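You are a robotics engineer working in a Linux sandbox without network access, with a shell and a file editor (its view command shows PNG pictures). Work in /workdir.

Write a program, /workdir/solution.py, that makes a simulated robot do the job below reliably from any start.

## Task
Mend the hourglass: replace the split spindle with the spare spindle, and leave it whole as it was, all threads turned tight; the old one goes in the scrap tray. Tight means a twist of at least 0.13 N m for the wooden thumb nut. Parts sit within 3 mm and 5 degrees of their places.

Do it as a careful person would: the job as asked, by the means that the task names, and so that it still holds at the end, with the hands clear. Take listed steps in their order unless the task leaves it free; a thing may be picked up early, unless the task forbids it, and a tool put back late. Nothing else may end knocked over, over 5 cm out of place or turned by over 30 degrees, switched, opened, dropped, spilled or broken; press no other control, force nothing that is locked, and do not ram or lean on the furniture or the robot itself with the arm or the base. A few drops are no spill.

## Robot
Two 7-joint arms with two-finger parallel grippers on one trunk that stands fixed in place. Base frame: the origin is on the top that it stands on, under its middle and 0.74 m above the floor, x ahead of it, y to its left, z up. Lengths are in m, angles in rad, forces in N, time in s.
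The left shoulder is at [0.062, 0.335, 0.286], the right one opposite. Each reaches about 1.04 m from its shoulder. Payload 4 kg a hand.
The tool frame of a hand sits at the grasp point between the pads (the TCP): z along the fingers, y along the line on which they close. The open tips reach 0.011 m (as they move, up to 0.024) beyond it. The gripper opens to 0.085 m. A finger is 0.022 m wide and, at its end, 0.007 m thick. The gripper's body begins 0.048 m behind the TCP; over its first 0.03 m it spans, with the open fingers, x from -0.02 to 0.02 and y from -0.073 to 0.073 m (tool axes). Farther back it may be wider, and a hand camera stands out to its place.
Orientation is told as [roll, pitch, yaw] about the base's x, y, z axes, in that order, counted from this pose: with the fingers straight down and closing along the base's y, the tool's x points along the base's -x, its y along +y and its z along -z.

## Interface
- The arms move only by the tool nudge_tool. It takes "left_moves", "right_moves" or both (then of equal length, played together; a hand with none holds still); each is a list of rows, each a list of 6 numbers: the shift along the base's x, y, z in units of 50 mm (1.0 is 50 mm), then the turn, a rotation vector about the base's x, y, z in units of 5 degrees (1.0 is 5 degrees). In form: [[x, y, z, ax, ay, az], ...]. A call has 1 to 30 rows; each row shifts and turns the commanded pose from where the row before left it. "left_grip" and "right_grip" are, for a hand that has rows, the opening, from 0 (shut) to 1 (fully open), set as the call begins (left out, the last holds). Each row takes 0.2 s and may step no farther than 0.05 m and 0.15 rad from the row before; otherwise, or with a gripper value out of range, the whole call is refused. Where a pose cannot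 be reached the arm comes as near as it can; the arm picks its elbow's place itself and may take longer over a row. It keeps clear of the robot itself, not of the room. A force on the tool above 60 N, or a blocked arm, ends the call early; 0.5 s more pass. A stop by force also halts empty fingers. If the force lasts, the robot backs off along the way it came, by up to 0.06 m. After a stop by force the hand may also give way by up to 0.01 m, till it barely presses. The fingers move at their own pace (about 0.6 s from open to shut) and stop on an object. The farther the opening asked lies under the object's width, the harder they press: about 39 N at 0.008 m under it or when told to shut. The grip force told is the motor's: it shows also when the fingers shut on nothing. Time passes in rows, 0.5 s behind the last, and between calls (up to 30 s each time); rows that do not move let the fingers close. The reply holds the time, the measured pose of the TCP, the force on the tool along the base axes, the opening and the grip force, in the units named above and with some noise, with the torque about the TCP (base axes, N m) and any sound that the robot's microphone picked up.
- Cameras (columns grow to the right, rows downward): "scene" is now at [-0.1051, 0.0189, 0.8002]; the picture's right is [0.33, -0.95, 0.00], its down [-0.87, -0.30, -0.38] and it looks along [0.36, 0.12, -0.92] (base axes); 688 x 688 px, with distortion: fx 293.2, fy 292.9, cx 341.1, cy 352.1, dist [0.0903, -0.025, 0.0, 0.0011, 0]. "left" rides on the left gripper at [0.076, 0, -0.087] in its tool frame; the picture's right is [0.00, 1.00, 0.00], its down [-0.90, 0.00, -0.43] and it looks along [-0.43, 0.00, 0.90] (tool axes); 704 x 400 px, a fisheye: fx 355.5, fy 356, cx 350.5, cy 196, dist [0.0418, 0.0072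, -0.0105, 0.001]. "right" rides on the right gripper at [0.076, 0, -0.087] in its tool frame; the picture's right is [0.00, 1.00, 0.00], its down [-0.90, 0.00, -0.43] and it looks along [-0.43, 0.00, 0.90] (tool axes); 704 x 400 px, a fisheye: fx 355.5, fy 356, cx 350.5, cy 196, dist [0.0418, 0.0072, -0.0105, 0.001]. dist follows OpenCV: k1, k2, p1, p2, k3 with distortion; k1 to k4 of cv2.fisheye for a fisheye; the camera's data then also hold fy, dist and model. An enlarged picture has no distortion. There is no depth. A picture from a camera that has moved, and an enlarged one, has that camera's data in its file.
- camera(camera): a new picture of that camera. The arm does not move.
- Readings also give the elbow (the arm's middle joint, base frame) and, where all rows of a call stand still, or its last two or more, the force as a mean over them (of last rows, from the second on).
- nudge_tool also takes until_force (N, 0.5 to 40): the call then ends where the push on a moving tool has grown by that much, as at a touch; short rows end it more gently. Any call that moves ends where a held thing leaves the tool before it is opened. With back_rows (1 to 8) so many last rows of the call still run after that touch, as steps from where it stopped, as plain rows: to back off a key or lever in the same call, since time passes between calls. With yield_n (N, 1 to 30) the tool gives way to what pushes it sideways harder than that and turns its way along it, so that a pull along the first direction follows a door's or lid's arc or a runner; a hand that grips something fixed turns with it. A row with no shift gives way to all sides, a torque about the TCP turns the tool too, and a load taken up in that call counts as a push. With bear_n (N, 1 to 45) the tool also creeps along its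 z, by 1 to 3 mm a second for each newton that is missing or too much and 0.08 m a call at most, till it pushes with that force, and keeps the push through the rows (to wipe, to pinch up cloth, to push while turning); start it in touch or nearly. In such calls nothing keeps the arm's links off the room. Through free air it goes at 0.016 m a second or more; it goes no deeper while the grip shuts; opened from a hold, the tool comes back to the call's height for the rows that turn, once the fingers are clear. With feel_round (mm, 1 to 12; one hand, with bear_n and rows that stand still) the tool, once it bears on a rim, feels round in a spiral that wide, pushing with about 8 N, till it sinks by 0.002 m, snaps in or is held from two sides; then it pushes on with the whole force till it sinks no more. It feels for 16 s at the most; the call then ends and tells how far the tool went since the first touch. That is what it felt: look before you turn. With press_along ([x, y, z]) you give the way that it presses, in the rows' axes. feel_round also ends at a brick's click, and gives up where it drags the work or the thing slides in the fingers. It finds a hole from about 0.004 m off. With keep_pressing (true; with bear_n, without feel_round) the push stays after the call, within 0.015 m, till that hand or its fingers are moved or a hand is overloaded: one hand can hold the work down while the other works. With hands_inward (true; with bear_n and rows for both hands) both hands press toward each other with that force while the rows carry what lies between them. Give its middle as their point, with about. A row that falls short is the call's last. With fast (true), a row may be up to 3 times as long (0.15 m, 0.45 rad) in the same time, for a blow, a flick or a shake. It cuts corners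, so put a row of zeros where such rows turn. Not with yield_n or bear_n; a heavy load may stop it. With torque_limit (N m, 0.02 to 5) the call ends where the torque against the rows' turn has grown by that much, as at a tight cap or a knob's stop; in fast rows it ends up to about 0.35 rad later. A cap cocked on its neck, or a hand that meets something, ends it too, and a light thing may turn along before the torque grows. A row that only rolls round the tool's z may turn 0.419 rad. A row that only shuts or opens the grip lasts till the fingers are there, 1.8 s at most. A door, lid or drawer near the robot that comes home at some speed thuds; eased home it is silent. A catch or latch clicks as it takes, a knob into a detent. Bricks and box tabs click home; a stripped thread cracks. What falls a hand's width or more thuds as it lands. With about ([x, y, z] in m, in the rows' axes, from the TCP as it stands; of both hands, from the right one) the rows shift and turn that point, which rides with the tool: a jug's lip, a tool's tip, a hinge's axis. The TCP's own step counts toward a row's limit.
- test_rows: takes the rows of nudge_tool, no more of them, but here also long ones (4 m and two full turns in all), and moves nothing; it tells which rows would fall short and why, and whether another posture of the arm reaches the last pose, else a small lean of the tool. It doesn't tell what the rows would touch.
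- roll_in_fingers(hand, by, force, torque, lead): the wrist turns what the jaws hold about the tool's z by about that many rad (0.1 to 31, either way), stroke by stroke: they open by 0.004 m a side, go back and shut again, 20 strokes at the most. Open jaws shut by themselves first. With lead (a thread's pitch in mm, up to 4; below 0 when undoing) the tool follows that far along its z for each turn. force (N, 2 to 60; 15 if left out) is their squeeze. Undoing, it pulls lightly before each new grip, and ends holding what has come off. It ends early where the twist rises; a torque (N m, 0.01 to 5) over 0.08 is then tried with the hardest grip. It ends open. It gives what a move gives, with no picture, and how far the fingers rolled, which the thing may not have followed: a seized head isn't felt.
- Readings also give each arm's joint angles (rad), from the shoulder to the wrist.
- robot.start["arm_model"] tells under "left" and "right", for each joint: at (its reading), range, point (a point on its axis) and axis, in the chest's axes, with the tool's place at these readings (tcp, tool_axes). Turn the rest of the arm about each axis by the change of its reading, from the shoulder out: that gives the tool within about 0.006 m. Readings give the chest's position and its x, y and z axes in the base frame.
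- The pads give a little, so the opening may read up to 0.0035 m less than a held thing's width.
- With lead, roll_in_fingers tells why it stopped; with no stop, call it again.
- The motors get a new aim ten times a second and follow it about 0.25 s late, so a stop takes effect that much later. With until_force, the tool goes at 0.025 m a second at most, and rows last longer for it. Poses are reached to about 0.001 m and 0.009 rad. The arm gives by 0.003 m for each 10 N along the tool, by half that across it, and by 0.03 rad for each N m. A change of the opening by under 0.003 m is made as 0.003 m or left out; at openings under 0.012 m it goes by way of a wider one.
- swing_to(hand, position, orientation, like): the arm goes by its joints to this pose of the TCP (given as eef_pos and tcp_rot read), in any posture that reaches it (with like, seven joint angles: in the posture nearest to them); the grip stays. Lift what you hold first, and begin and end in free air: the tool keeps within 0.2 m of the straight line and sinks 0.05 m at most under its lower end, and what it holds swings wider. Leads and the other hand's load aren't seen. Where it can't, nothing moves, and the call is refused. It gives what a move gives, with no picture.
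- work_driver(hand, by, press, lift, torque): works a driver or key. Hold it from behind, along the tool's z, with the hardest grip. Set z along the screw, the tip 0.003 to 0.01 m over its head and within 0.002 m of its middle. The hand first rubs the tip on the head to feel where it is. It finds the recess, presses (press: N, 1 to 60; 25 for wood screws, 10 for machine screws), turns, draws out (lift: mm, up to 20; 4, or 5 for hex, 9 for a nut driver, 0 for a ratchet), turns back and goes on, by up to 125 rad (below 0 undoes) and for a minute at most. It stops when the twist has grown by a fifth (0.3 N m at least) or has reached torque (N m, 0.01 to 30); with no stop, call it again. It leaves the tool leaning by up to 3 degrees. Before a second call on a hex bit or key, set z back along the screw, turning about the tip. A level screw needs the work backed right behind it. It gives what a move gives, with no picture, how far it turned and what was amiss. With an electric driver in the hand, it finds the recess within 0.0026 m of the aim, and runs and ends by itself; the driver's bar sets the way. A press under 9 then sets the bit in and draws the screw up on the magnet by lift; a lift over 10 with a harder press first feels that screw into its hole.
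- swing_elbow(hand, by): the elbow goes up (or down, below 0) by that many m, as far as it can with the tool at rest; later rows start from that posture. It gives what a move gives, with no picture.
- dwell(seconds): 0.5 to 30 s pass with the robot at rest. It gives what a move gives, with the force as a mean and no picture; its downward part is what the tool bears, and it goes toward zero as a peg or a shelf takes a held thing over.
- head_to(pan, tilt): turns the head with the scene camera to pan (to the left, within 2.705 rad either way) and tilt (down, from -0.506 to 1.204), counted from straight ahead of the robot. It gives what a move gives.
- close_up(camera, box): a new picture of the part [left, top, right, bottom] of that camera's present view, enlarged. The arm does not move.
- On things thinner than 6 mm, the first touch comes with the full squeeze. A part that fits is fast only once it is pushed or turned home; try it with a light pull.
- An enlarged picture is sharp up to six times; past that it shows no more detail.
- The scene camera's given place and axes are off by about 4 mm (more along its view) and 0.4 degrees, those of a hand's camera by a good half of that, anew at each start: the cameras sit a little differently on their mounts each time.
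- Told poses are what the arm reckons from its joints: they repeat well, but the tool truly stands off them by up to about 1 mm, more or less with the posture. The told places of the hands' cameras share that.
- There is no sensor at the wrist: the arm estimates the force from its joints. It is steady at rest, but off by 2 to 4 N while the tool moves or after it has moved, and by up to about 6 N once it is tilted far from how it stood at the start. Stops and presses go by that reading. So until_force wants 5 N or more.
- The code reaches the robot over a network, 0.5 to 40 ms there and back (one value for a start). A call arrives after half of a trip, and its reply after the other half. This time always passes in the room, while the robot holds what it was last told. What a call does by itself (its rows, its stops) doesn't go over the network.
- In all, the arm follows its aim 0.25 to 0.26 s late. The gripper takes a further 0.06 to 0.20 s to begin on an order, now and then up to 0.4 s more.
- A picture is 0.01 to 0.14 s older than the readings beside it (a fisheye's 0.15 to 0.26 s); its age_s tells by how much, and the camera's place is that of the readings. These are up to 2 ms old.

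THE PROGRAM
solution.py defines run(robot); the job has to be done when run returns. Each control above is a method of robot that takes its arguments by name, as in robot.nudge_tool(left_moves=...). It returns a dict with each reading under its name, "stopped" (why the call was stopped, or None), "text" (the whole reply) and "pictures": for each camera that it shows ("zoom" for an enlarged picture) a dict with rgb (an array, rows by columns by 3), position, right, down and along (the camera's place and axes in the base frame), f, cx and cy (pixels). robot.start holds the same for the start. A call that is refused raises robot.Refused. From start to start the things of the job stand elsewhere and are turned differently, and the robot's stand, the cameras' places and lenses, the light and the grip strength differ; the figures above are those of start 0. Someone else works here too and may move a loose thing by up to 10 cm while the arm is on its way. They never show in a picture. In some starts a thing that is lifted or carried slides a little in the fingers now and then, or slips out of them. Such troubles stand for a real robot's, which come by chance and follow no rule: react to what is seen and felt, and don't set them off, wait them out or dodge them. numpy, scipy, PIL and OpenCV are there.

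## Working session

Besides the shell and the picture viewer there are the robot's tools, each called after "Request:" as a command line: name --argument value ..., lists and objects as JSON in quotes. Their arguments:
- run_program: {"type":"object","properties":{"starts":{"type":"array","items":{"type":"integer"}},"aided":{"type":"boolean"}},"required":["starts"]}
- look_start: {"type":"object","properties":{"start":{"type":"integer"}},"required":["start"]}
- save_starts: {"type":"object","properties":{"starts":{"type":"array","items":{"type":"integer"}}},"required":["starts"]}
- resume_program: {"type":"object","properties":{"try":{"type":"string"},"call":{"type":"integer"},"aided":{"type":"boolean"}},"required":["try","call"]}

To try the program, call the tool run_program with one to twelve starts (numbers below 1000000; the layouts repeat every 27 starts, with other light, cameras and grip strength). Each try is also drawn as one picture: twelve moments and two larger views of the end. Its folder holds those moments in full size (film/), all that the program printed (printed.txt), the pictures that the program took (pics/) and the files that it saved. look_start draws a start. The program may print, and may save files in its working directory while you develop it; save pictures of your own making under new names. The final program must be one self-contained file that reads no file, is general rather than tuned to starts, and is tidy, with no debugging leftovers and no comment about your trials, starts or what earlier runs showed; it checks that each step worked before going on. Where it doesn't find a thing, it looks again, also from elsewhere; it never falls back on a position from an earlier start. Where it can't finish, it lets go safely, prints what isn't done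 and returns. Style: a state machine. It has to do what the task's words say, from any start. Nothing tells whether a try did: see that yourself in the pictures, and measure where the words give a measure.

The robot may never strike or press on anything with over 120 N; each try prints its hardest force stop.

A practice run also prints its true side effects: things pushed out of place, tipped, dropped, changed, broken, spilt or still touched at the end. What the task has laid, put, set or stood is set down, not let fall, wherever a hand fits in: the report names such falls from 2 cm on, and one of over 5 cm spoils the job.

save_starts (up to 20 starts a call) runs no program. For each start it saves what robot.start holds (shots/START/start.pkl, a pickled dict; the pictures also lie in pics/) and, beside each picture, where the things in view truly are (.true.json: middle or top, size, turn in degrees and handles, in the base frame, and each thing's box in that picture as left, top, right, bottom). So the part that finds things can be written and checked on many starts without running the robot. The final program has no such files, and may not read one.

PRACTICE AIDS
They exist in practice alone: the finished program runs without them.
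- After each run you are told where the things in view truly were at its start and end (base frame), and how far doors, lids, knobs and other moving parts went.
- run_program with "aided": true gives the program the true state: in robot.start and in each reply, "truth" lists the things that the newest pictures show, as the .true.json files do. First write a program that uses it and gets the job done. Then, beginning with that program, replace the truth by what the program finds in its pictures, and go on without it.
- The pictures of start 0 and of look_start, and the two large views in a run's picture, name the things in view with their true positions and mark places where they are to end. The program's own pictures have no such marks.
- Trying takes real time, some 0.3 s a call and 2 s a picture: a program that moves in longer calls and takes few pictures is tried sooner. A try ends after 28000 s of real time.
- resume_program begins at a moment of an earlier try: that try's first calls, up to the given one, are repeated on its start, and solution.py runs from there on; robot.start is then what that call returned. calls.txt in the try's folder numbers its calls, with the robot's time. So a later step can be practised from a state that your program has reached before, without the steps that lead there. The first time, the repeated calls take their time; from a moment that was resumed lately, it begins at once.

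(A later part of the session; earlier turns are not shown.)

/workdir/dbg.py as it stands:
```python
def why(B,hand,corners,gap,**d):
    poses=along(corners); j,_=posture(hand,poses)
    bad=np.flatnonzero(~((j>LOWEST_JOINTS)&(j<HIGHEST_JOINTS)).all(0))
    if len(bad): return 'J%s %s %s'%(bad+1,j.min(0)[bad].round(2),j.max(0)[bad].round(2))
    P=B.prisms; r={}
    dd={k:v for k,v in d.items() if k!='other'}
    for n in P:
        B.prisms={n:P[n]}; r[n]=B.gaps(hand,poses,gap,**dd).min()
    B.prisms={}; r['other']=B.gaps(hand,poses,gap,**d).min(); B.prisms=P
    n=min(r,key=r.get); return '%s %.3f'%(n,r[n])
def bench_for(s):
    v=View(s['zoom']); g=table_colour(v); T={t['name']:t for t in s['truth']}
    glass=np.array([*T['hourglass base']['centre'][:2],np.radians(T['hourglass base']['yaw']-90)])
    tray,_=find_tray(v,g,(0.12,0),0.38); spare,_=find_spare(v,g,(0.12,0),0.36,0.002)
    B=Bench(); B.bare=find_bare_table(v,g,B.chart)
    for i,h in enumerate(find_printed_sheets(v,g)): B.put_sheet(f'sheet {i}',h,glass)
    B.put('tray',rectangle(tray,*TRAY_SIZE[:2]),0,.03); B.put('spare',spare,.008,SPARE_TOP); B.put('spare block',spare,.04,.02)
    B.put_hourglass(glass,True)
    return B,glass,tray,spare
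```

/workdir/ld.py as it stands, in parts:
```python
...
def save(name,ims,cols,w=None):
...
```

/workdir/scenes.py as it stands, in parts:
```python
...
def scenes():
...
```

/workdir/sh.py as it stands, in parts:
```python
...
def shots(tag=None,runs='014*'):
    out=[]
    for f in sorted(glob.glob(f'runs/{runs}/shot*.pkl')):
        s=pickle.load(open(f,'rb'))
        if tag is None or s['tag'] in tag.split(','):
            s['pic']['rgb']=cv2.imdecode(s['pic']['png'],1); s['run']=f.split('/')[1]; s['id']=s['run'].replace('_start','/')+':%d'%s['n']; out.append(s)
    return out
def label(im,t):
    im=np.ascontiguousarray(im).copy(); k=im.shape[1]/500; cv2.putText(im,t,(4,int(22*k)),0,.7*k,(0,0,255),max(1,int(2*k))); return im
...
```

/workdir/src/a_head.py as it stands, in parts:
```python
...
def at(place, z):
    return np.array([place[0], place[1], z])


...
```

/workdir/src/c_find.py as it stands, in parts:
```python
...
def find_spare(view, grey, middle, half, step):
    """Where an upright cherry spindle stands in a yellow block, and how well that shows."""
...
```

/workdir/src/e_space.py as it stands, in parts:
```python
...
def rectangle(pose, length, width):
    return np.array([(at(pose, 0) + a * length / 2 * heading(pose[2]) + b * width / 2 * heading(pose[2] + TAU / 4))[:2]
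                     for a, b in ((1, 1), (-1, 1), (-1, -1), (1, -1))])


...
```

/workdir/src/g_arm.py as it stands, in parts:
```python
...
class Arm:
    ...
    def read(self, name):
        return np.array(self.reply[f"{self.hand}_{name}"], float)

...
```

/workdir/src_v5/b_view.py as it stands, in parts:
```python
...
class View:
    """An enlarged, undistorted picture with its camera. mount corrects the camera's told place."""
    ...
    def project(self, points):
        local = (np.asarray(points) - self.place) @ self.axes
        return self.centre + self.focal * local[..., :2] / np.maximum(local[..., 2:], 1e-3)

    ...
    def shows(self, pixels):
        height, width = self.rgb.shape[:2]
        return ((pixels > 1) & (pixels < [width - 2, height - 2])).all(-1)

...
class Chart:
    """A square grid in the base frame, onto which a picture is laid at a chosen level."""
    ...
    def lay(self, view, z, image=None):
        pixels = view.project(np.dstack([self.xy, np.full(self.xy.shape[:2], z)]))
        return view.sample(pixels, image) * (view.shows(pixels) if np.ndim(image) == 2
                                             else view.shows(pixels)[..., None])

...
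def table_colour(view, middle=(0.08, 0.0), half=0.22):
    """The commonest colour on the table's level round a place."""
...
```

```bash
cd /workdir && sed -n 360,700p src/h_job.py
```

```text
        angle = wrap(self.home[2] - self.glass[2])
        if abs(angle) > 0.06:
            self.turn_hourglass(angle)
        else:
            self.tick_off()
        return self.next_state()

    # ---- taking apart

    def nut_work(self):
        """The free arm, a rod whose nut it is to turn, that rod's place and the ends of the wrist's stroke there."""
        arm, k = self.arms[other_hand(self.hold["hand"])], min(self.hold["nuts"] & self.nuts_to_turn())
        rod = rod_places(self.glass, PLATE_TOP)[k]
        return arm, k, rod, *stroke_range(self.bench, arm.hand, rod, self.other_arm(arm).aim)

    def put_down(self, arm):
        """Sets down what an arm carries; where no ground is felt, on another bare spot."""
        while not arm.set_down():
            self.bench.put(f"void {len(self.bench.prisms)}", arm.aim[:2], 0.06, -0.02)
            plan = plan_parking(self.bench, arm.hand, upright(arm.aim, CARRY_HEIGHT, arm.aim[5]), PLATE_RADIUS,
                                arm.way_back[-1][2], TOP_LOAD, self.other_arm(arm).aim)
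            if plan is None:
                raise NoRoom("no ground is found for the part")
            arm.way_back = [*plan["route"], plan["end"]]

    def unscrew(self):
        arm, k, rod, low, high = self.nut_work()
        plan = plan_parking(self.bench, arm.hand, upright(rod, LOOK_HEIGHT, high), 0.024, NUT_GRIP, NUT_LOAD,
                            self.other_arm(arm).aim)
        if plan is None:
            raise NoRoom("there is no place for the nut")
        arm.travel(upright(rod, LOOK_HEIGHT, low), NUT_CLEAR)
        arm.pick(self.see_nut(arm, rod), PLATE_TOP + NUT_GRIP, NUT_WIDTH)
        seat = arm.aim
        for turns in np.arange(1, 60) * (high - low) / TAU:
            risen = moved(seat, min(turns, THREAD_TURNS) * THREAD_PITCH * UP)
            arm.twist(moved(risen, roll=high - low), SHUT)
            arm.check_grip(NUT_WIDTH)
            if turns > THREAD_TURNS + 0.8:
                if arm.pull_up(0.014, 0.002):
                    break
                arm.glide(moved(risen, roll=high - low))
            if turns > 2 * THREAD_TURNS:
                raise Trouble("the nut does not come off")
            arm.twist(risen, NUT_CLEAR)
        arm.way_back = [*plan["route"][1:], plan["end"]]
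        self.place_nut(k, plan["end"])
        self.tick_off()
        self.put_down(arm)
        arm.reach(raised(arm.aim, NUT_LOOK_HEIGHT))
        self.place_nut(k, self.see_nut(arm, at(arm.aim, 0.0)))
        return self.next_state()

    def lift_top(self):
        arm, plan = self.choose(plan_lifting)
        grip, place = plan["grip"], plan["end"]
        self.see_hourglass(arm, grip[5])
        arm.travel(upright(self.glass, LOOK_HEIGHT, grip[5]), KNOB_CLEAR)
        arm.pick(self.glass, grip[2], KNOB_WIDTH)
        if not arm.pull_up(0.03, 0.002):
            arm.glide(raised(arm.aim, grip[2]), step=0.003)
            raise Trouble("the top sticks")
        arm.check_grip(KNOB_WIDTH)
        arm.way_back = [*plan["route"][1:], place]
        self.place_top(np.array([*place[:2], self.glass[2] + place[5] - grip[5]]))
        self.place_hourglass(self.glass)
        self.tick_off()
        self.put_down(arm)
        self.place_top(self.top + (arm.aim - place)[[0, 1, 5]])
        arm.reach(raised(arm.aim, TOP_LOOK_HEIGHT))
        return self.next_state()

    def see_split(self):
        """Which rod bears the grey, split spindle."""
        arm = min(self.arms.values(), key=lambda arm: np.linalg.norm(arm.aim[:2] - self.glass[:2]))
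        self.other_arm(arm).rest()
        for aside in (0, 1.0, -1.0, 2.0):
            view = self.see_hourglass(arm, middle_roll(arm.hand, self.glass) + aside)
            k, margin = find_split(view, arm.grey, self.glass)
            if margin > 0.12:
                return k
        raise Trouble("no spindle looks split")

    def pull_split(self):
        if self.split is None:
            self.split = self.see_split()
        arm, plan = self.choose(plan_pulling, self.split, self.tray)
        self.see_hourglass(arm, plan["grip"][5])
        rod = rod_places(self.glass, 0)[self.split]
        arm.travel(upright(rod, LOOK_HEIGHT, plan["grip"][5]), SPINDLE_CLEAR)
        arm.pick(rod, plan["grip"][2], SPINDLE_WIDTH, SPINDLE_LIGHT)
        if not arm.pull_up(SPINDLE_CARRY_HEIGHT - arm.aim[2], 0.005):
            arm.glide(raised(arm.aim, plan["grip"][2]), step=0.005, force=8)
            raise Trouble("the split spindle sticks")
        arm.check_grip(SPINDLE_WIDTH)
        self.tick_off()
        return self.next_state()

    def scrap(self):
        arm = min(self.arms.values(), key=lambda arm: np.linalg.norm(arm.aim[:2] - self.tray[:2]) - arm.is_holding())
        if arm.is_holding():
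            plan = plan_laying(self.bench, arm.hand, arm.aim, self.tray)
            if plan is None:
                raise NoRoom("there is no way to the tray")
            arm.reach(*plan["route"], plan["descent"][0])
            planned = self.tray
            self.see_tray(arm)
            shift = at(self.tray - planned, 0)
            if np.linalg.norm(shift) > 0.012 or abs(wrap(self.tray[2] - planned[2], TAU / 2)) > 0.15:
                return State.SCRAP
            self.lay_down(arm, plan, shift)
        outlook, _ = self.bench.grip_at(arm.hand, over_tray(arm.hand, self.tray), TRAY_LOOK_HEIGHT, OPEN, arm.aim[5],
                                        other=self.other_arm(arm).aim)
        arm.travel(outlook, OPEN)
        if tray_filling(self.see_tray(arm), arm.grey, self.tray) < 0.05:
            raise Trouble("the split spindle is not in the tray")
        self.tick_off()
        return self.next_state()

    @staticmethod
    def lay_down(arm, plan, shift):
        arm.reach(*[moved(pose, shift) for pose in plan["descent"]])
        for pose in plan["laying"]:
            arm.follow(between(arm.aim, moved(pose, shift), 0.004, 0.03))
        arm.grip(SPINDLE_CLEAR)
        arm.glide(raised(arm.aim, 0.16))

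    # ---- putting together

    @staticmethod
    def slip_on(arm, length, depth, sight, roll=None):
        """Lowers a held part till the rod is this deep in it; after a miss it looks again and tries a little aside.

        length is how far the part reaches beyond the TCP. sight(length) tells the place to aim for, which is also
        returned, and, in the tool frame, the part's point that belongs there.
        """
        for aside in ((0, 0), (0, 0), (0.0015, 0), (-0.0015, 0), (0, 0.0015), (0, -0.0015)):
            arm.reach(raised(arm.aim, ROD_TOP + length + 0.037))
            target, tip = sight(length)
            arm.line_up(target, ROD_TOP + length + 0.005, tip + [*aside, 0], roll)
            arm.feel_down(ROD_TOP + length - depth - 0.005)
            if arm.point()[2] < ROD_TOP + length - depth:
                return target
            length = max(length, arm.point()[2] - ROD_TOP)
        raise Trouble("the part does not go on")

    def fit_spare(self):
        arm, plan = self.choose(plan_fetching, self.split, self.spare)
        arm.travel(raised(plan["grip"], SPARE_TOP + 0.045), NUT_CLEAR)
        self.spare = self.see_spare(arm)
        arm.pick(self.spare, plan["grip"][2], SPINDLE_WIDTH)
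        arm.carry(plan["route"])
        rod = self.slip_on(arm, SPINDLE_LENGTH + SPARE_GRIP, 0.008,
                           lambda length: self.see_part_and_rod(arm, SPINDLE_FOOT, length, self.split))
        if arm.glide(upright(rod, plan["seat"][2] + 0.016, arm.aim[5]), step=0.005, force=10) \
                or not arm.feel_down(plan["seat"][2] - 0.009):
            raise Trouble("the spare does not go down to the base")
        arm.way_back = None
        self.bench.remove("spare")
        self.bench.put("block", self.spare, 0.04, 0.02)
        self.tick_off()
        arm.grip(SPINDLE_CLEAR)
        arm.glide(raised(arm.aim, LOOK_HEIGHT), step=0.015)
        return self.next_state()

    def shift_part(self, arm, plan, width, sight):
        """Takes a part to a better place with a slanted hand. sight() tells how far it lies from where expected."""
        arm.travel(moved(plan["grip"], 0.035 * UP), NUT_CLEAR)
        grip = moved(plan["grip"], at(sight(), 0))
        arm.pick(grip, grip[2], width)
        arm.carry(plan["route"])
        arm.way_back = [plan["route"][-1], plan["end"]]
        self.put_down(arm)
        arm.rise()

    def free_top(self):
        arm, plan = self.choose(plan_freeing, "top", at(self.top, PLATE_THICKNESS), PLATE_RADIUS,
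                                lambda hand, shift: plan_capping(self.bench, hand, self.glass, self.top + shift))
        self.shift_part(arm, plan, KNOB_WIDTH, lambda: self.see_lying_top(arm, holes=0.0) - self.top)
        self.place_top(self.top + plan["shift"])
        return State.FIT_TOP

    def fit_top(self):
        try:
            arm, plan = self.choose(plan_capping, self.top)
        except NoRoom:
            return State.FREE_TOP
        self.see_hourglass(arm, plan["seat"][5])
        arm.travel(raised(plan["grip"], TOP_LOOK_HEIGHT), OPEN)
        planned = self.top
        self.place_top(self.see_lying_top(arm))
        if abs(self.top[2] - planned[2]) > 0.2:
            return State.FIT_TOP
        arm.grip(KNOB_CLEAR)
        arm.pick(self.top, plan["grip"][2], KNOB_WIDTH)
        tip = arm.in_fingers(at(self.top, 0.0))
        roll = plan["seat"][5] + wrap(arm.pose()[5] + self.glass[2] - self.top[2] - plan["seat"][5], TAU / 3)
        arm.carry([*plan["route"][:-1], upright(self.glass, CARRY_HEIGHT, roll)])
        self.slip_on(arm, PLATE_THICKNESS + KNOB_GRIP, 0.012, lambda length: (self.glass, tip), roll)
        if not arm.feel_down(plan["seat"][2] - 0.009) or arm.point()[2] > plan["seat"][2] + 0.008:
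            raise Trouble("the top does not go down on the spindles")
        arm.way_back = self.top = None
        self.bench.remove("top")
        self.place_hourglass(self.glass)
        self.tick_off()
        arm.grip(KNOB_CLEAR)
        arm.reach(raised(arm.aim, LOOK_HEIGHT))
        self.see_hourglass(arm, arm.aim[5])
        return self.next_state()

    def free_nut(self):
        k = min(self.parked)
        foot = at(self.parked[k], 0.0)
        arm, plan = self.choose(plan_freeing, f"nut {k}", foot, 0.014,
                                lambda hand, shift: plan_setting(self.bench, hand, self.glass, k, foot + shift))
        self.shift_part(arm, plan, NUT_WIDTH, lambda: self.see_nut(arm, foot) - foot)
        self.place_nut(k, foot + plan["shift"])
        return State.SET_NUT

    def set_nut(self):
        k = min(self.parked)
        try:
            arm, plan = self.choose(plan_setting, k, self.parked[k])
        except NoRoom:
            return State.FREE_NUT
        arm.travel(raised(plan["grip"], NUT_LOOK_HEIGHT), NUT_CLEAR)
        self.place_nut(k, self.see_nut(arm, at(self.parked[k], 0.0)))
        arm.pick(self.parked[k], NUT_GRIP, NUT_WIDTH)
        arm.carry(plan["route"])
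        self.slip_on(arm, NUT_GRIP, 0.002, lambda length: self.see_part_and_rod(arm, NUT, length, k))
        arm.way_back = None
        self.bench.remove(f"nut {k}")
        del self.parked[k]
        self.slack[k] = THREAD_TURNS
        self.tick_off()
        arm.grip(NUT_CLEAR)
        arm.reach(raised(arm.aim, LOOK_HEIGHT))
        self.see_nut(arm, rod_places(self.glass, self.nuts_on()[k])[k])
        return self.next_state()

    def screw_on(self):
        arm, k, rod, low, high = self.nut_work()
        arm.travel(upright(rod, LOOK_HEIGHT, high), NUT_CLEAR)
        foot = self.see_nut(arm, at(rod, self.nuts_on()[k]))
        arm.line_up(foot, foot[2] + NUT_GRIP)
        seat, free_turns = raised(arm.aim, PLATE_TOP + NUT_GRIP), self.slack[k] - LAST_TURNS
        strokes = int(np.ceil(free_turns * TAU / (high - low) - 0.01))
        for _ in range(strokes):
            self.slack[k] -= free_turns / strokes
            sunk = moved(seat, self.slack[k] * THREAD_PITCH * UP)
            arm.twist(moved(sunk, roll=-free_turns * TAU / strokes), NUT_LIGHT)
            arm.check_grip(NUT_WIDTH)
            arm.twist(sunk, NUT_CLEAR)
        self.tighten(arm, seat, min(high - low, 4.5))
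        del self.slack[k]
        self.tick_off()
        arm.reach(raised(arm.aim, LOOK_HEIGHT))
        return self.next_state()

    def tighten(self, arm, seat, angle):
        """Turns the nut to its seat, then on till firm fingers slip on it, and checks that it resists.

        The slip limits the twist, to about 0.25 N m. Where the seat is not felt, the nut gets a new run-up.
        """
        for _ in range(10):
            if self.roll_to_seat(arm, seat, angle):
                arm.grip(NUT_FIRM)
                arm.check_grip(NUT_WIDTH)
                arm.glide(moved(arm.aim, roll=-0.7))
                arm.twist(moved(arm.aim, roll=0.7), NUT_CLEAR)
                if self.roll_to_seat(arm, seat, 0.7):
                    return
            arm.twist(moved(arm.aim, roll=-0.8), NUT_CLEAR)
            arm.grip(SHUT)
            arm.check_grip(NUT_WIDTH)
            arm.glide(moved(arm.aim, roll=0.8))
            arm.grip(NUT_CLEAR)
        raise Trouble("the nut does not get tight")

    def roll_to_seat(self, arm, seat, angle):
        """Turns the nut on by this angle at the most; returns whether the twist rose to the tightening torque."""
        reply = self.robot.roll_in_fingers(hand=arm.hand, by=angle, torque=TIGHT_TORQUE, lead=THREAD_PITCH * 1000)
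        arm.reply = reply
        arm.aim = arm.pose()
        arm.twist(upright(arm.aim, seat[2], seat[5]), NUT_CLEAR)
        return "rose to the torque" in reply["text"]

    def inspect(self):
        """Checks that the top and the three nuts sit at their heights."""
        arm = min(self.arms.values(), key=lambda arm: np.linalg.norm(arm.aim[:2] - self.glass[:2]))
        self.other_arm(arm).rest()
        view = self.see_hourglass(arm, arm.aim[5])
        heights, shares = fit_heights(view, self.glass)
        loose = {k for k in range(3) if heights[k] > 0.0025 or shares[k] < 0.3}
        if loose:
            self.slack = dict.fromkeys(loose, LAST_TURNS)
            self.todo[:0] = [State.SCREW_ON] * len(loose) + [State.TURN_BACK]
            raise Trouble("a nut does not sit down on the top")
        arm.rest()
        self.tick_off()
        print("The hourglass is mended.")
        return State.DONE

    # ---- when a step fails

    def recover(self):
        """Puts back what is carried and takes the hands away, the one that moved last first."""
        for arm in sorted(self.arms.values(), key=lambda arm: -arm.reply["time_s"]):
            if self.hold and self.hold["hand"] == arm.hand:
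                continue
            arm.follow([arm.aim])
            if arm.way_back and arm.is_holding():
                self.put_down(arm)
            elif arm.is_holding() and self.todo[0] is not State.SCRAP:
                arm.grip(arm.gap() + 0.014)
            arm.way_back = None
            arm.rest()
        if self.hold:
            self.let_go()
        return State.SURVEY

    def give_up(self):
        print("Not done: " + "; ".join(step.value for step in self.todo) + ".")
        self.recover()
        for arm in self.arms.values():
            if arm.is_holding():
                for spot in self.bench.spots(0.07, arm.aim)[:40]:
                    plan = plan_laying(self.bench, arm.hand, arm.aim, np.array([*spot, 0.0]))
                    if plan:
                        arm.reach(*plan["route"])
                        self.lay_down(arm, plan, -0.003 * UP)
                        break
            arm.rest()
        return State.DONE


def run(robot):
    Job(robot).run()
```

```bash
cd /workdir && cat scenes.py sh.py t27.py t12.py allmock.sh build.sh ed.py; cat start0/pics/000_scene.true.json 2>/dev/null | head -50; ls start0/pics shots | head -40
```

```text
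import glob,pickle,re,cv2,os
from ld import surveys
def scenes():
    if os.path.exists('/tmp/scenes.pkl'): return pickle.load(open('/tmp/scenes.pkl','rb'))
    out={k:dict(pic=s['zoom'],truth=s['truth']) for k,s in surveys().items()}
    for f in sorted(glob.glob('runs/0[1-9][0-9]_start*/shot00[3-9].pkl')):
        k=int(re.search(r'start(\d+)',f).group(1))
        if k in out: continue
        s=pickle.load(open(f,'rb'))
        if s['cam']!='scene': continue
        s['pic']['rgb']=cv2.imdecode(s['pic']['png'],1); out[k]=s
    pickle.dump(out,open('/tmp/scenes.pkl','wb')); return out
import pickle,glob,re,numpy as np,cv2
from ld import save
def shots(tag=None,runs='014*'):
    out=[]
    for f in sorted(glob.glob(f'runs/{runs}/shot*.pkl')):
        s=pickle.load(open(f,'rb'))
        if tag is None or s['tag'] in tag.split(','):
            s['pic']['rgb']=cv2.imdecode(s['pic']['png'],1); s['run']=f.split('/')[1]; s['id']=s['run'].replace('_start','/')+':%d'%s['n']; out.append(s)
    return out
def label(im,t):
    im=np.ascontiguousarray(im).copy(); k=im.shape[1]/500; cv2.putText(im,t,(4,int(22*k)),0,.7*k,(0,0,255),max(1,int(2*k))); return im
def T(s,name): return [t for t in s['truth'] if t['name']==name]
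from t8 import *
import collections
d,B=load(sys.argv[1]); J=d['job']; G=J['glass']; k=min(J['parked']); p=J['parked'][k]; print(J['parked'],G,B.caution)
for h in SIDE:
    det=dict(other=rest_pose(other_hand(h)),ignore=[f'nut {k}'])
    print(h,stroke_range(B,h,rod_places(G,0)[k],det['other']))
    print([why(B,h,[raised(g,.35),g],NUT_CLEAR,**det) for g in [upright(p,NUT_GRIP,middle_roll(h,p)+r) for r in np.linspace(-2.5,2.5,6)]])
    C=collections.Counter(); ok=[]
    for sl in itertools.product(np.arange(18)*TAU/18,(.2,.35,.5,.7),(0,np.pi)):
        g=slanted_grip(h,at(p,0),*sl); r=B.room(h,[raised(g,.35),g],NUT_CLEAR,**det)
        if r>0: ok.append((round(np.degrees(sl[0])),sl[1],round(sl[2]),round(r*1000)))
        else: C[why(B,h,[raised(g,.35),g],NUT_CLEAR,**det).split(' [')[0].rsplit(' ',1)[0]]+=1
    print(ok,C)
from scenes import scenes
v=View(scenes()[int(sys.argv[2])]['pic'])
save('pics/a.png',[draw(B,v,[(q,(0,255,0)) for q in B.spots(.018,p,f'nut {k}')])],1)
exec(open('t8.py').read().split("if __name__")[0])
import time
rng=np.random.default_rng(0)
def free_places(B,name,near,radius,n):
    out=[]
    for _ in range(3000):
        p=near[:2]+heading(rng.uniform(0,TAU))[:2]*rng.uniform(.04,.1)
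        c=np.round((p-B.chart.origin)/B.chart.step).astype(int)
        if (c<0).any() or (c>=B.bare.shape).any(): continue
        nearglass=np.linalg.norm(p-G[:2])<.16
        if B.bare[tuple(c)]<radius and not (nearglass and p[0]<G[0]+.1 and radius<.03): continue
        if all(distance_to(c_,p[None])[0]-r>radius for nm,(c_,r,lo,hi) in B.prisms.items() if lo<.03 and nm!=name): out.append(p)
        if len(out)==n: break
    return out
for L in sys.argv[1:]:
    res=[]; t0=time.time()
    for f in sorted(glob.glob(f'/tmp/mock/{L}/ck*SET_NUT.pkl')):
        d,B=load(f); J=d['job']; G=J['glass']; k=min(J['parked'])
        for p in free_places(B,f'nut {k}',J['parked'][k],.017,5):
            B.put(f'nut {k}',p,.022,.022)
            if any(plan_setting(B,h,G,k,p) for h in SIDE): res.append('.'); continue
            pl=best_of(plan_freeing(B,h,G,f'nut {k}',at(p,0),.014,lambda h,q:plan_setting(B,h,G,k,p+q[:2])) for h in SIDE)
            res.append('f%d'%(np.linalg.norm(pl['grip'][3:5])*100) if pl else 'X(%d,%d d%d)'%(*(p*1000),np.linalg.norm(p-G[:2])*1000))
    d,B=load(sorted(glob.glob(f'/tmp/mock/{L}/ck*FIT_TOP.pkl'))[0]); J=d['job']; G=J['glass']; res.append(' | ')
    for p in free_places(B,'top',J['top'],.064,5):
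        top=np.array([*p,J['top'][2]+rng.uniform(-1,1)]); B.put('top',p,PLATE_RADIUS,.031)
        res.append('.' if any(plan_capping(B,h,G,top) for h in SIDE) else 'F%d'%(np.linalg.norm(pl['grip'][3:5])*100) if (pl:=best_of(plan_freeing(B,h,G,'top',at(p,.015),PLATE_RADIUS,lambda h,q:plan_capping(B,h,G,top+q)) for h in SIDE)) else 'X(%d,%d d%d)'%(*(p*1000),np.linalg.norm(p-G[:2])*1000))
    print(L,''.join(res),'%ds'%(time.time()-t0),flush=True)
#!/bin/bash
export OMP_NUM_THREADS=1
printf '%s\n' "$@" | xargs -P2 -I{} sh -c 'python3 mock.py {} 2>&1 | grep -v "^end \|is mended" | uniq | tail -2 | cut -c1-230'
#!/bin/bash
# build.sh final | dev [checkpoint]      (MID=1: extra survey before fit_spare)
cd /workdir
cat src/*.py > solution.py
if [ "$1" = dev ]; then cat dev.py >> solution.py; echo "RESUME='$2'; MIDSURVEY=${MID:-0}" >> solution.py; fi
python3 -m py_compile solution.py && wc -l solution.py
def sub(f,a,b,n=1):
    s=open('/workdir/src/'+f).read(); assert s.count(a)>=1,(f,a)
    if n==1: assert s.count(a)==1,(f,a,s.count(a))
    open('/workdir/src/'+f,'w').write(s.replace(a,b))
def cut(f,a,b,new):
    s=open('/workdir/src/'+f).read(); i=s.index(a); j=s.index(b,i) if b else len(s)
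    open('/workdir/src/'+f,'w').write(s[:i]+new+s[j:])
shots:
0
1
10
11
12
13
14
15
16
17
18
19
2
20
21
22
23
24
25
26
3
4
5
6
7
8
9

start0/pics:
000_left.json
000_left.png
000_right.json
000_right.png
000_scene.json
000_scene.png
```

```bash
cd /workdir && export OMP_NUM_THREADS=1 && cat t8.py ld.py | head -70; cat > t30.py <<'EOF'
exec(open('t8.py').read().split("if __name__")[0])
from scenes import scenes
S=scenes(); ims=[]
for k in sorted(S)[:54]:
    s=S[k]; v=View(s['pic']); grey=table_colour(v)
    sp=[t for t in s['truth'] if 'spare' in t['name']]
    p,sc=find_spare(v,grey,(0.12,0),.36,.002)
    ch=Chart(p,.07,.001)
    im=ch.lay(v,0.02)[::-1,::-1].astype(np.uint8).copy()
    cv2.putText(im,str(k),(2,14),0,.5,(255,0,0),1)
    ims.append(im)
    if k<3: print(k,[ (t['name'],t) for t in s['truth']])
rows=[np.hstack(ims[i:i+9]) for i in range(0,54,9)]
cv2.imwrite('pics/a.png',np.vstack(rows)[...,::-1])
EOF
python3 t30.py | cut -c1-1500
```

```text
import glob,sys,pickle
exec(''.join(open(f).read() for f in sorted(glob.glob('src/[a-f]_*.py'))))
from ld import *
exec(open('dbg.py').read())
def load(f):
    d=pickle.load(open(f,'rb')); B=Bench(); B.__dict__.update(d['bench']); return d,B
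def draw(B,v,extra=()):
    im=np.clip(B.chart.lay(v,0.0),0,255).astype(np.uint8); im[B.bare<=0]//=2; im=cv2.resize(im,None,fx=3,fy=3)
    px=lambda p:tuple(int(x) for x in ((np.array(p[:2])-B.chart.origin)/B.chart.step*3)[::-1])
    for n,(c,r,lo,hi) in B.prisms.items():
        if len(c)==1: cv2.circle(im,px(c[0]),int(r/B.chart.step*3),(255,255,0),1)
        else: cv2.polylines(im,[np.array([px(p) for p in c])],True,(255,255,0),1)
    for p,col in extra: cv2.circle(im,px(p),3,col,-1)
    return im[::-1,::-1]
if __name__=='__main__':
    d,B=load('/tmp/mock/23/ck047_UNSCREW.pkl'); J=d['job']; h=other_hand(J['hold']['hand']); other=J['hold']['path'][-1]; print(J['hold'],J['parked'])
    k=min(J['hold']['nuts']-set(J['parked'])); rod=rod_places(J['glass'],0)[k]; lo,hi=stroke_range(B,h,rod,other); start=upright(rod,LOOK_HEIGHT,hi); print(lo,hi,middle_roll(h,rod))
    ex=[(other,(0,0,255)),(other[:3]-.3*tool_axes(other)[:,2],(0,0,255))]
    import collections; C=collections.Counter()
    for spot in B.spots(.026,start):
        end,room=B.grip_at(h,spot,NUT_GRIP,KNOB_CLEAR,start[5],other=other); ex.append((spot,(0,255,0) if room>.006 else (255,0,0)))
        if room>.006: p=carry_path(start,end,CARRY_HEIGHT); C[why(B,h,p[1:3],KNOB_WIDTH,other=other,load=NUT_LOAD)[:18]]+=1
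    print(C); save('pics/a.png',[draw(B,View(layouts()[23]['zoom']),ex)],1)
import pickle,glob,numpy as np,cv2,re
def surveys():
    out={}
    for f in sorted(glob.glob('runs/01[12]_start*/survey.pkl')):
        out[int(re.search(r'start(\d+)',f).group(1))]=pickle.load(open(f,'rb'))
    return out
def save(name,ims,cols,w=None):
    ims=[np.asarray(i) if np.asarray(i).ndim==3 else np.dstack([i]*3) for i in ims]
    ims=[i.astype(np.uint8) for i in ims]
    if w: ims=[cv2.resize(i,(w,int(round(w*i.shape[0]/i.shape[1]))),interpolation=cv2.INTER_AREA) for i in ims]
    H=max(i.shape[0] for i in ims);W=max(i.shape[1] for i in ims)
    rows=(len(ims)+cols-1)//cols
    o=np.zeros((rows*H,cols*W,3),np.uint8)
    for k,i in enumerate(ims): o[k//cols*H:k//cols*H+i.shape[0],k%cols*W:k%cols*W+i.shape[1]]=i
    cv2.imwrite(name,o[...,::-1])
def layouts():
    S=surveys(); out={k%27:s for k,s in S.items()}; any_=S[29]
    for f in sorted(glob.glob('runs/0[1-9][0-9]_start*/shot00[3-9].pkl')):
        k=int(re.search(r'start(\d+)',f).group(1))%27
        if k in out: continue
        s=pickle.load(open(f,'rb'))
        if s['cam']!='scene' or not s['truth']: continue
        s['pic']['rgb']=cv2.imdecode(s['pic']['png'],1); out[k]=dict(zoom=s['pic'],truth=s['truth'],scene=any_['scene'],views=any_['views'])
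    return out
0 [('hourglass base', {'name': 'hourglass base', 'centre': [0.222, 0.016, 0.086], 'size': [0.123, 0.123, 0.171], 'yaw': 58.0, 'tilt': 0, 'foot_top_z': [0.0, 0.171]}), ('sand glass', {'name': 'sand glass', 'centre': [0.222, 0.016, 0.087], 'size': [0.052, 0.052, 0.127], 'yaw': 58.0, 'tilt': 0, 'foot_top_z': [0.023, 0.15]}), ('cherry spindle', {'name': 'cherry spindle', 'centre': [0.224, 0.063, 0.087], 'size': [0.014, 0.015, 0.12], 'yaw': 58.0, 'tilt': 0, 'foot_top_z': [0.027, 0.147]}), ('cherry spindle', {'name': 'cherry spindle', 'centre': [0.18, -0.006, 0.087], 'size': [0.014, 0.015, 0.12], 'yaw': 58.0, 'tilt': 0, 'foot_top_z': [0.027, 0.147]}), ('spare spindle', {'name': 'spare spindle', 'centre': [0.102, -0.14, 0.068], 'size': [0.014, 0.015, 0.12], 'yaw': 90.0, 'tilt': 0, 'foot_top_z': [0.008, 0.128]}), ('hourglass top', {'name': 'hourglass top', 'centre': [0.222, 0.016, 0.162], 'size': [0.123, 0.123, 0.031], 'yaw': 58.0, 'tilt': 0, 'foot_top_z': [0.147, 0.178]}), ('wooden thumb nut', {'name': 'wooden thumb nut', 'centre': [0.224, 0.063, 0.173], 'size': [0.021, 0.022, 0.022], 'yaw': 58.0, 'tilt': 0, 'foot_top_z': [0.162, 0.184]}), ('wooden thumb nut', {'name': 'wooden thumb nut', 'centre': [0.18, -0.006, 0.173], 'size': [0.021, 0.022, 0.022], 'yaw': 58.0, 'tilt': 0, 'foot_top_z': [0.162, 0.184]}), ('wooden thumb nut', {'name': 'wooden thumb nut', 'centre': [0.262, -0.009, 0.173], 'size': [0.021, 0.022, 0.022], 'yaw': 58.0, 'tilt': 0, 'foot_top_z': [0.162, 0.184]}), ('split 
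```

View /workdir/pics/a.png

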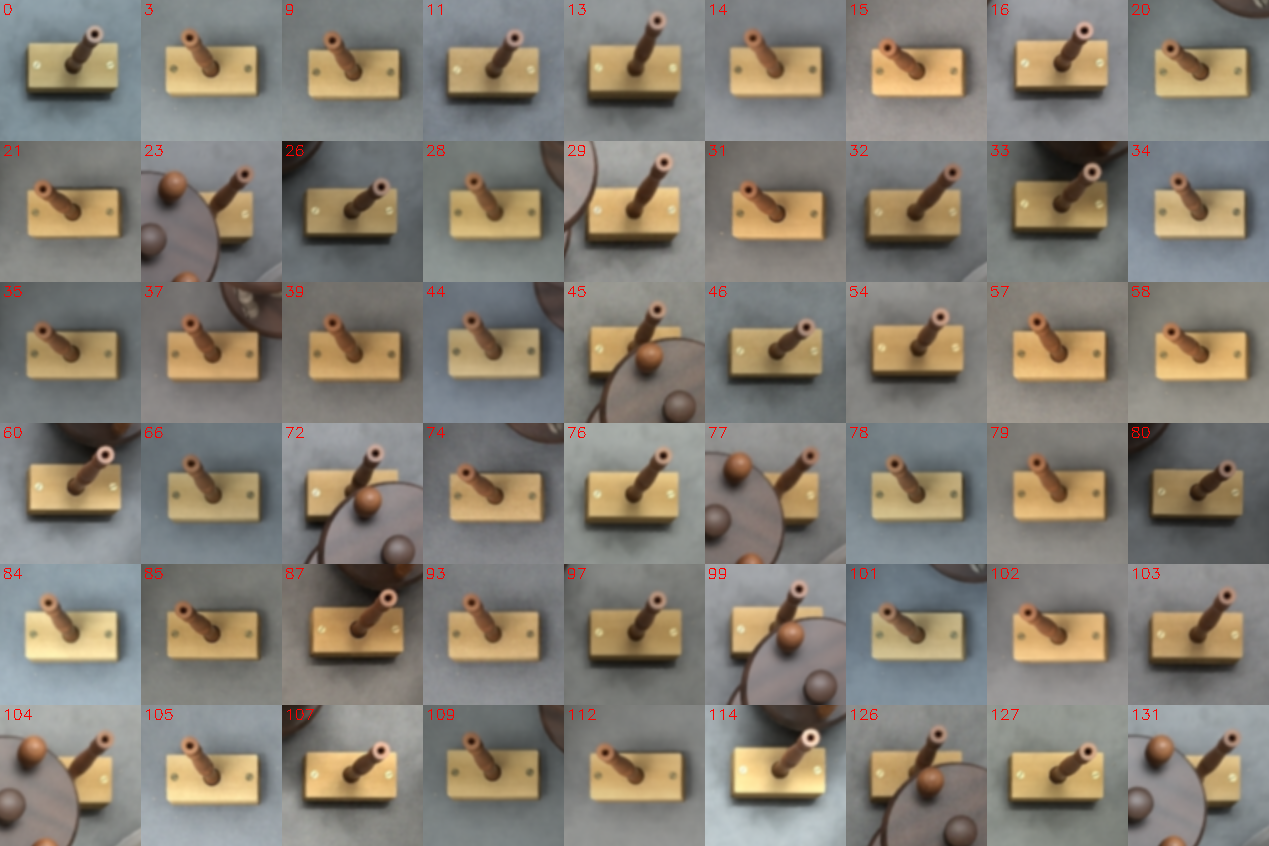

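```bash
cd /workdir && export OMP_NUM_THREADS=1 && cat > t31.py <<'EOF'
exec(open('t8.py').read().split("if __name__")[0])
from sh import shots,T,label
import collections
S=shots(None,'023_start135')
print(collections.Counter(s['tag'] for s in S))
sp=np.array([.102,-.14]); ims=[]
for s in S:
    if s['cam']=='scene': continue
    v=View(s['pic'])
    c=v.project([at(p,.025) for p in rectangle((*sp,np.pi/2),.09,.044)])
    if v.shows(c).sum()>=2:
        im=s['pic']['rgb'].copy()
        for z,col in ((0,(255,0,0)),(.02,(0,255,0)),(.03,(0,0,255))):
            cv2.polylines(im,[v.project([at(p,z) for p in rectangle((*sp,np.pi/2),.09,.044)]).round().astype(np.int32)],True,col,1)
        ims.append(label(im,s['id']+s['tag'])); print(s['id'],s['tag'],v.place.round(3))
save('pics/a.png',ims[:6],3,600)
EOF
python3 t31.py
```

```text
Counter({'see_nut': 9, 'calibrate_camera': 8, 'survey': 7, 'see_hourglass': 7, 'see_tray': 2, 'see_spare': 1, 'see_part_and_rod': 1, 'see_lying_top': 1})
023/135:9 calibrate_camera [0.141 0.008 0.372]
023/135:18 calibrate_camera [0.271 0.073 0.313]
023/135:24 calibrate_camera [ 0.273 -0.042  0.372]
023/135:30 calibrate_camera [0.256 0.087 0.313]
023/135:126 see_hourglass [0.257 0.084 0.312]
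023/135:192 see_hourglass [ 0.291 -0.023  0.312]
023/135:225 see_spare [ 0.166 -0.177  0.261]
```

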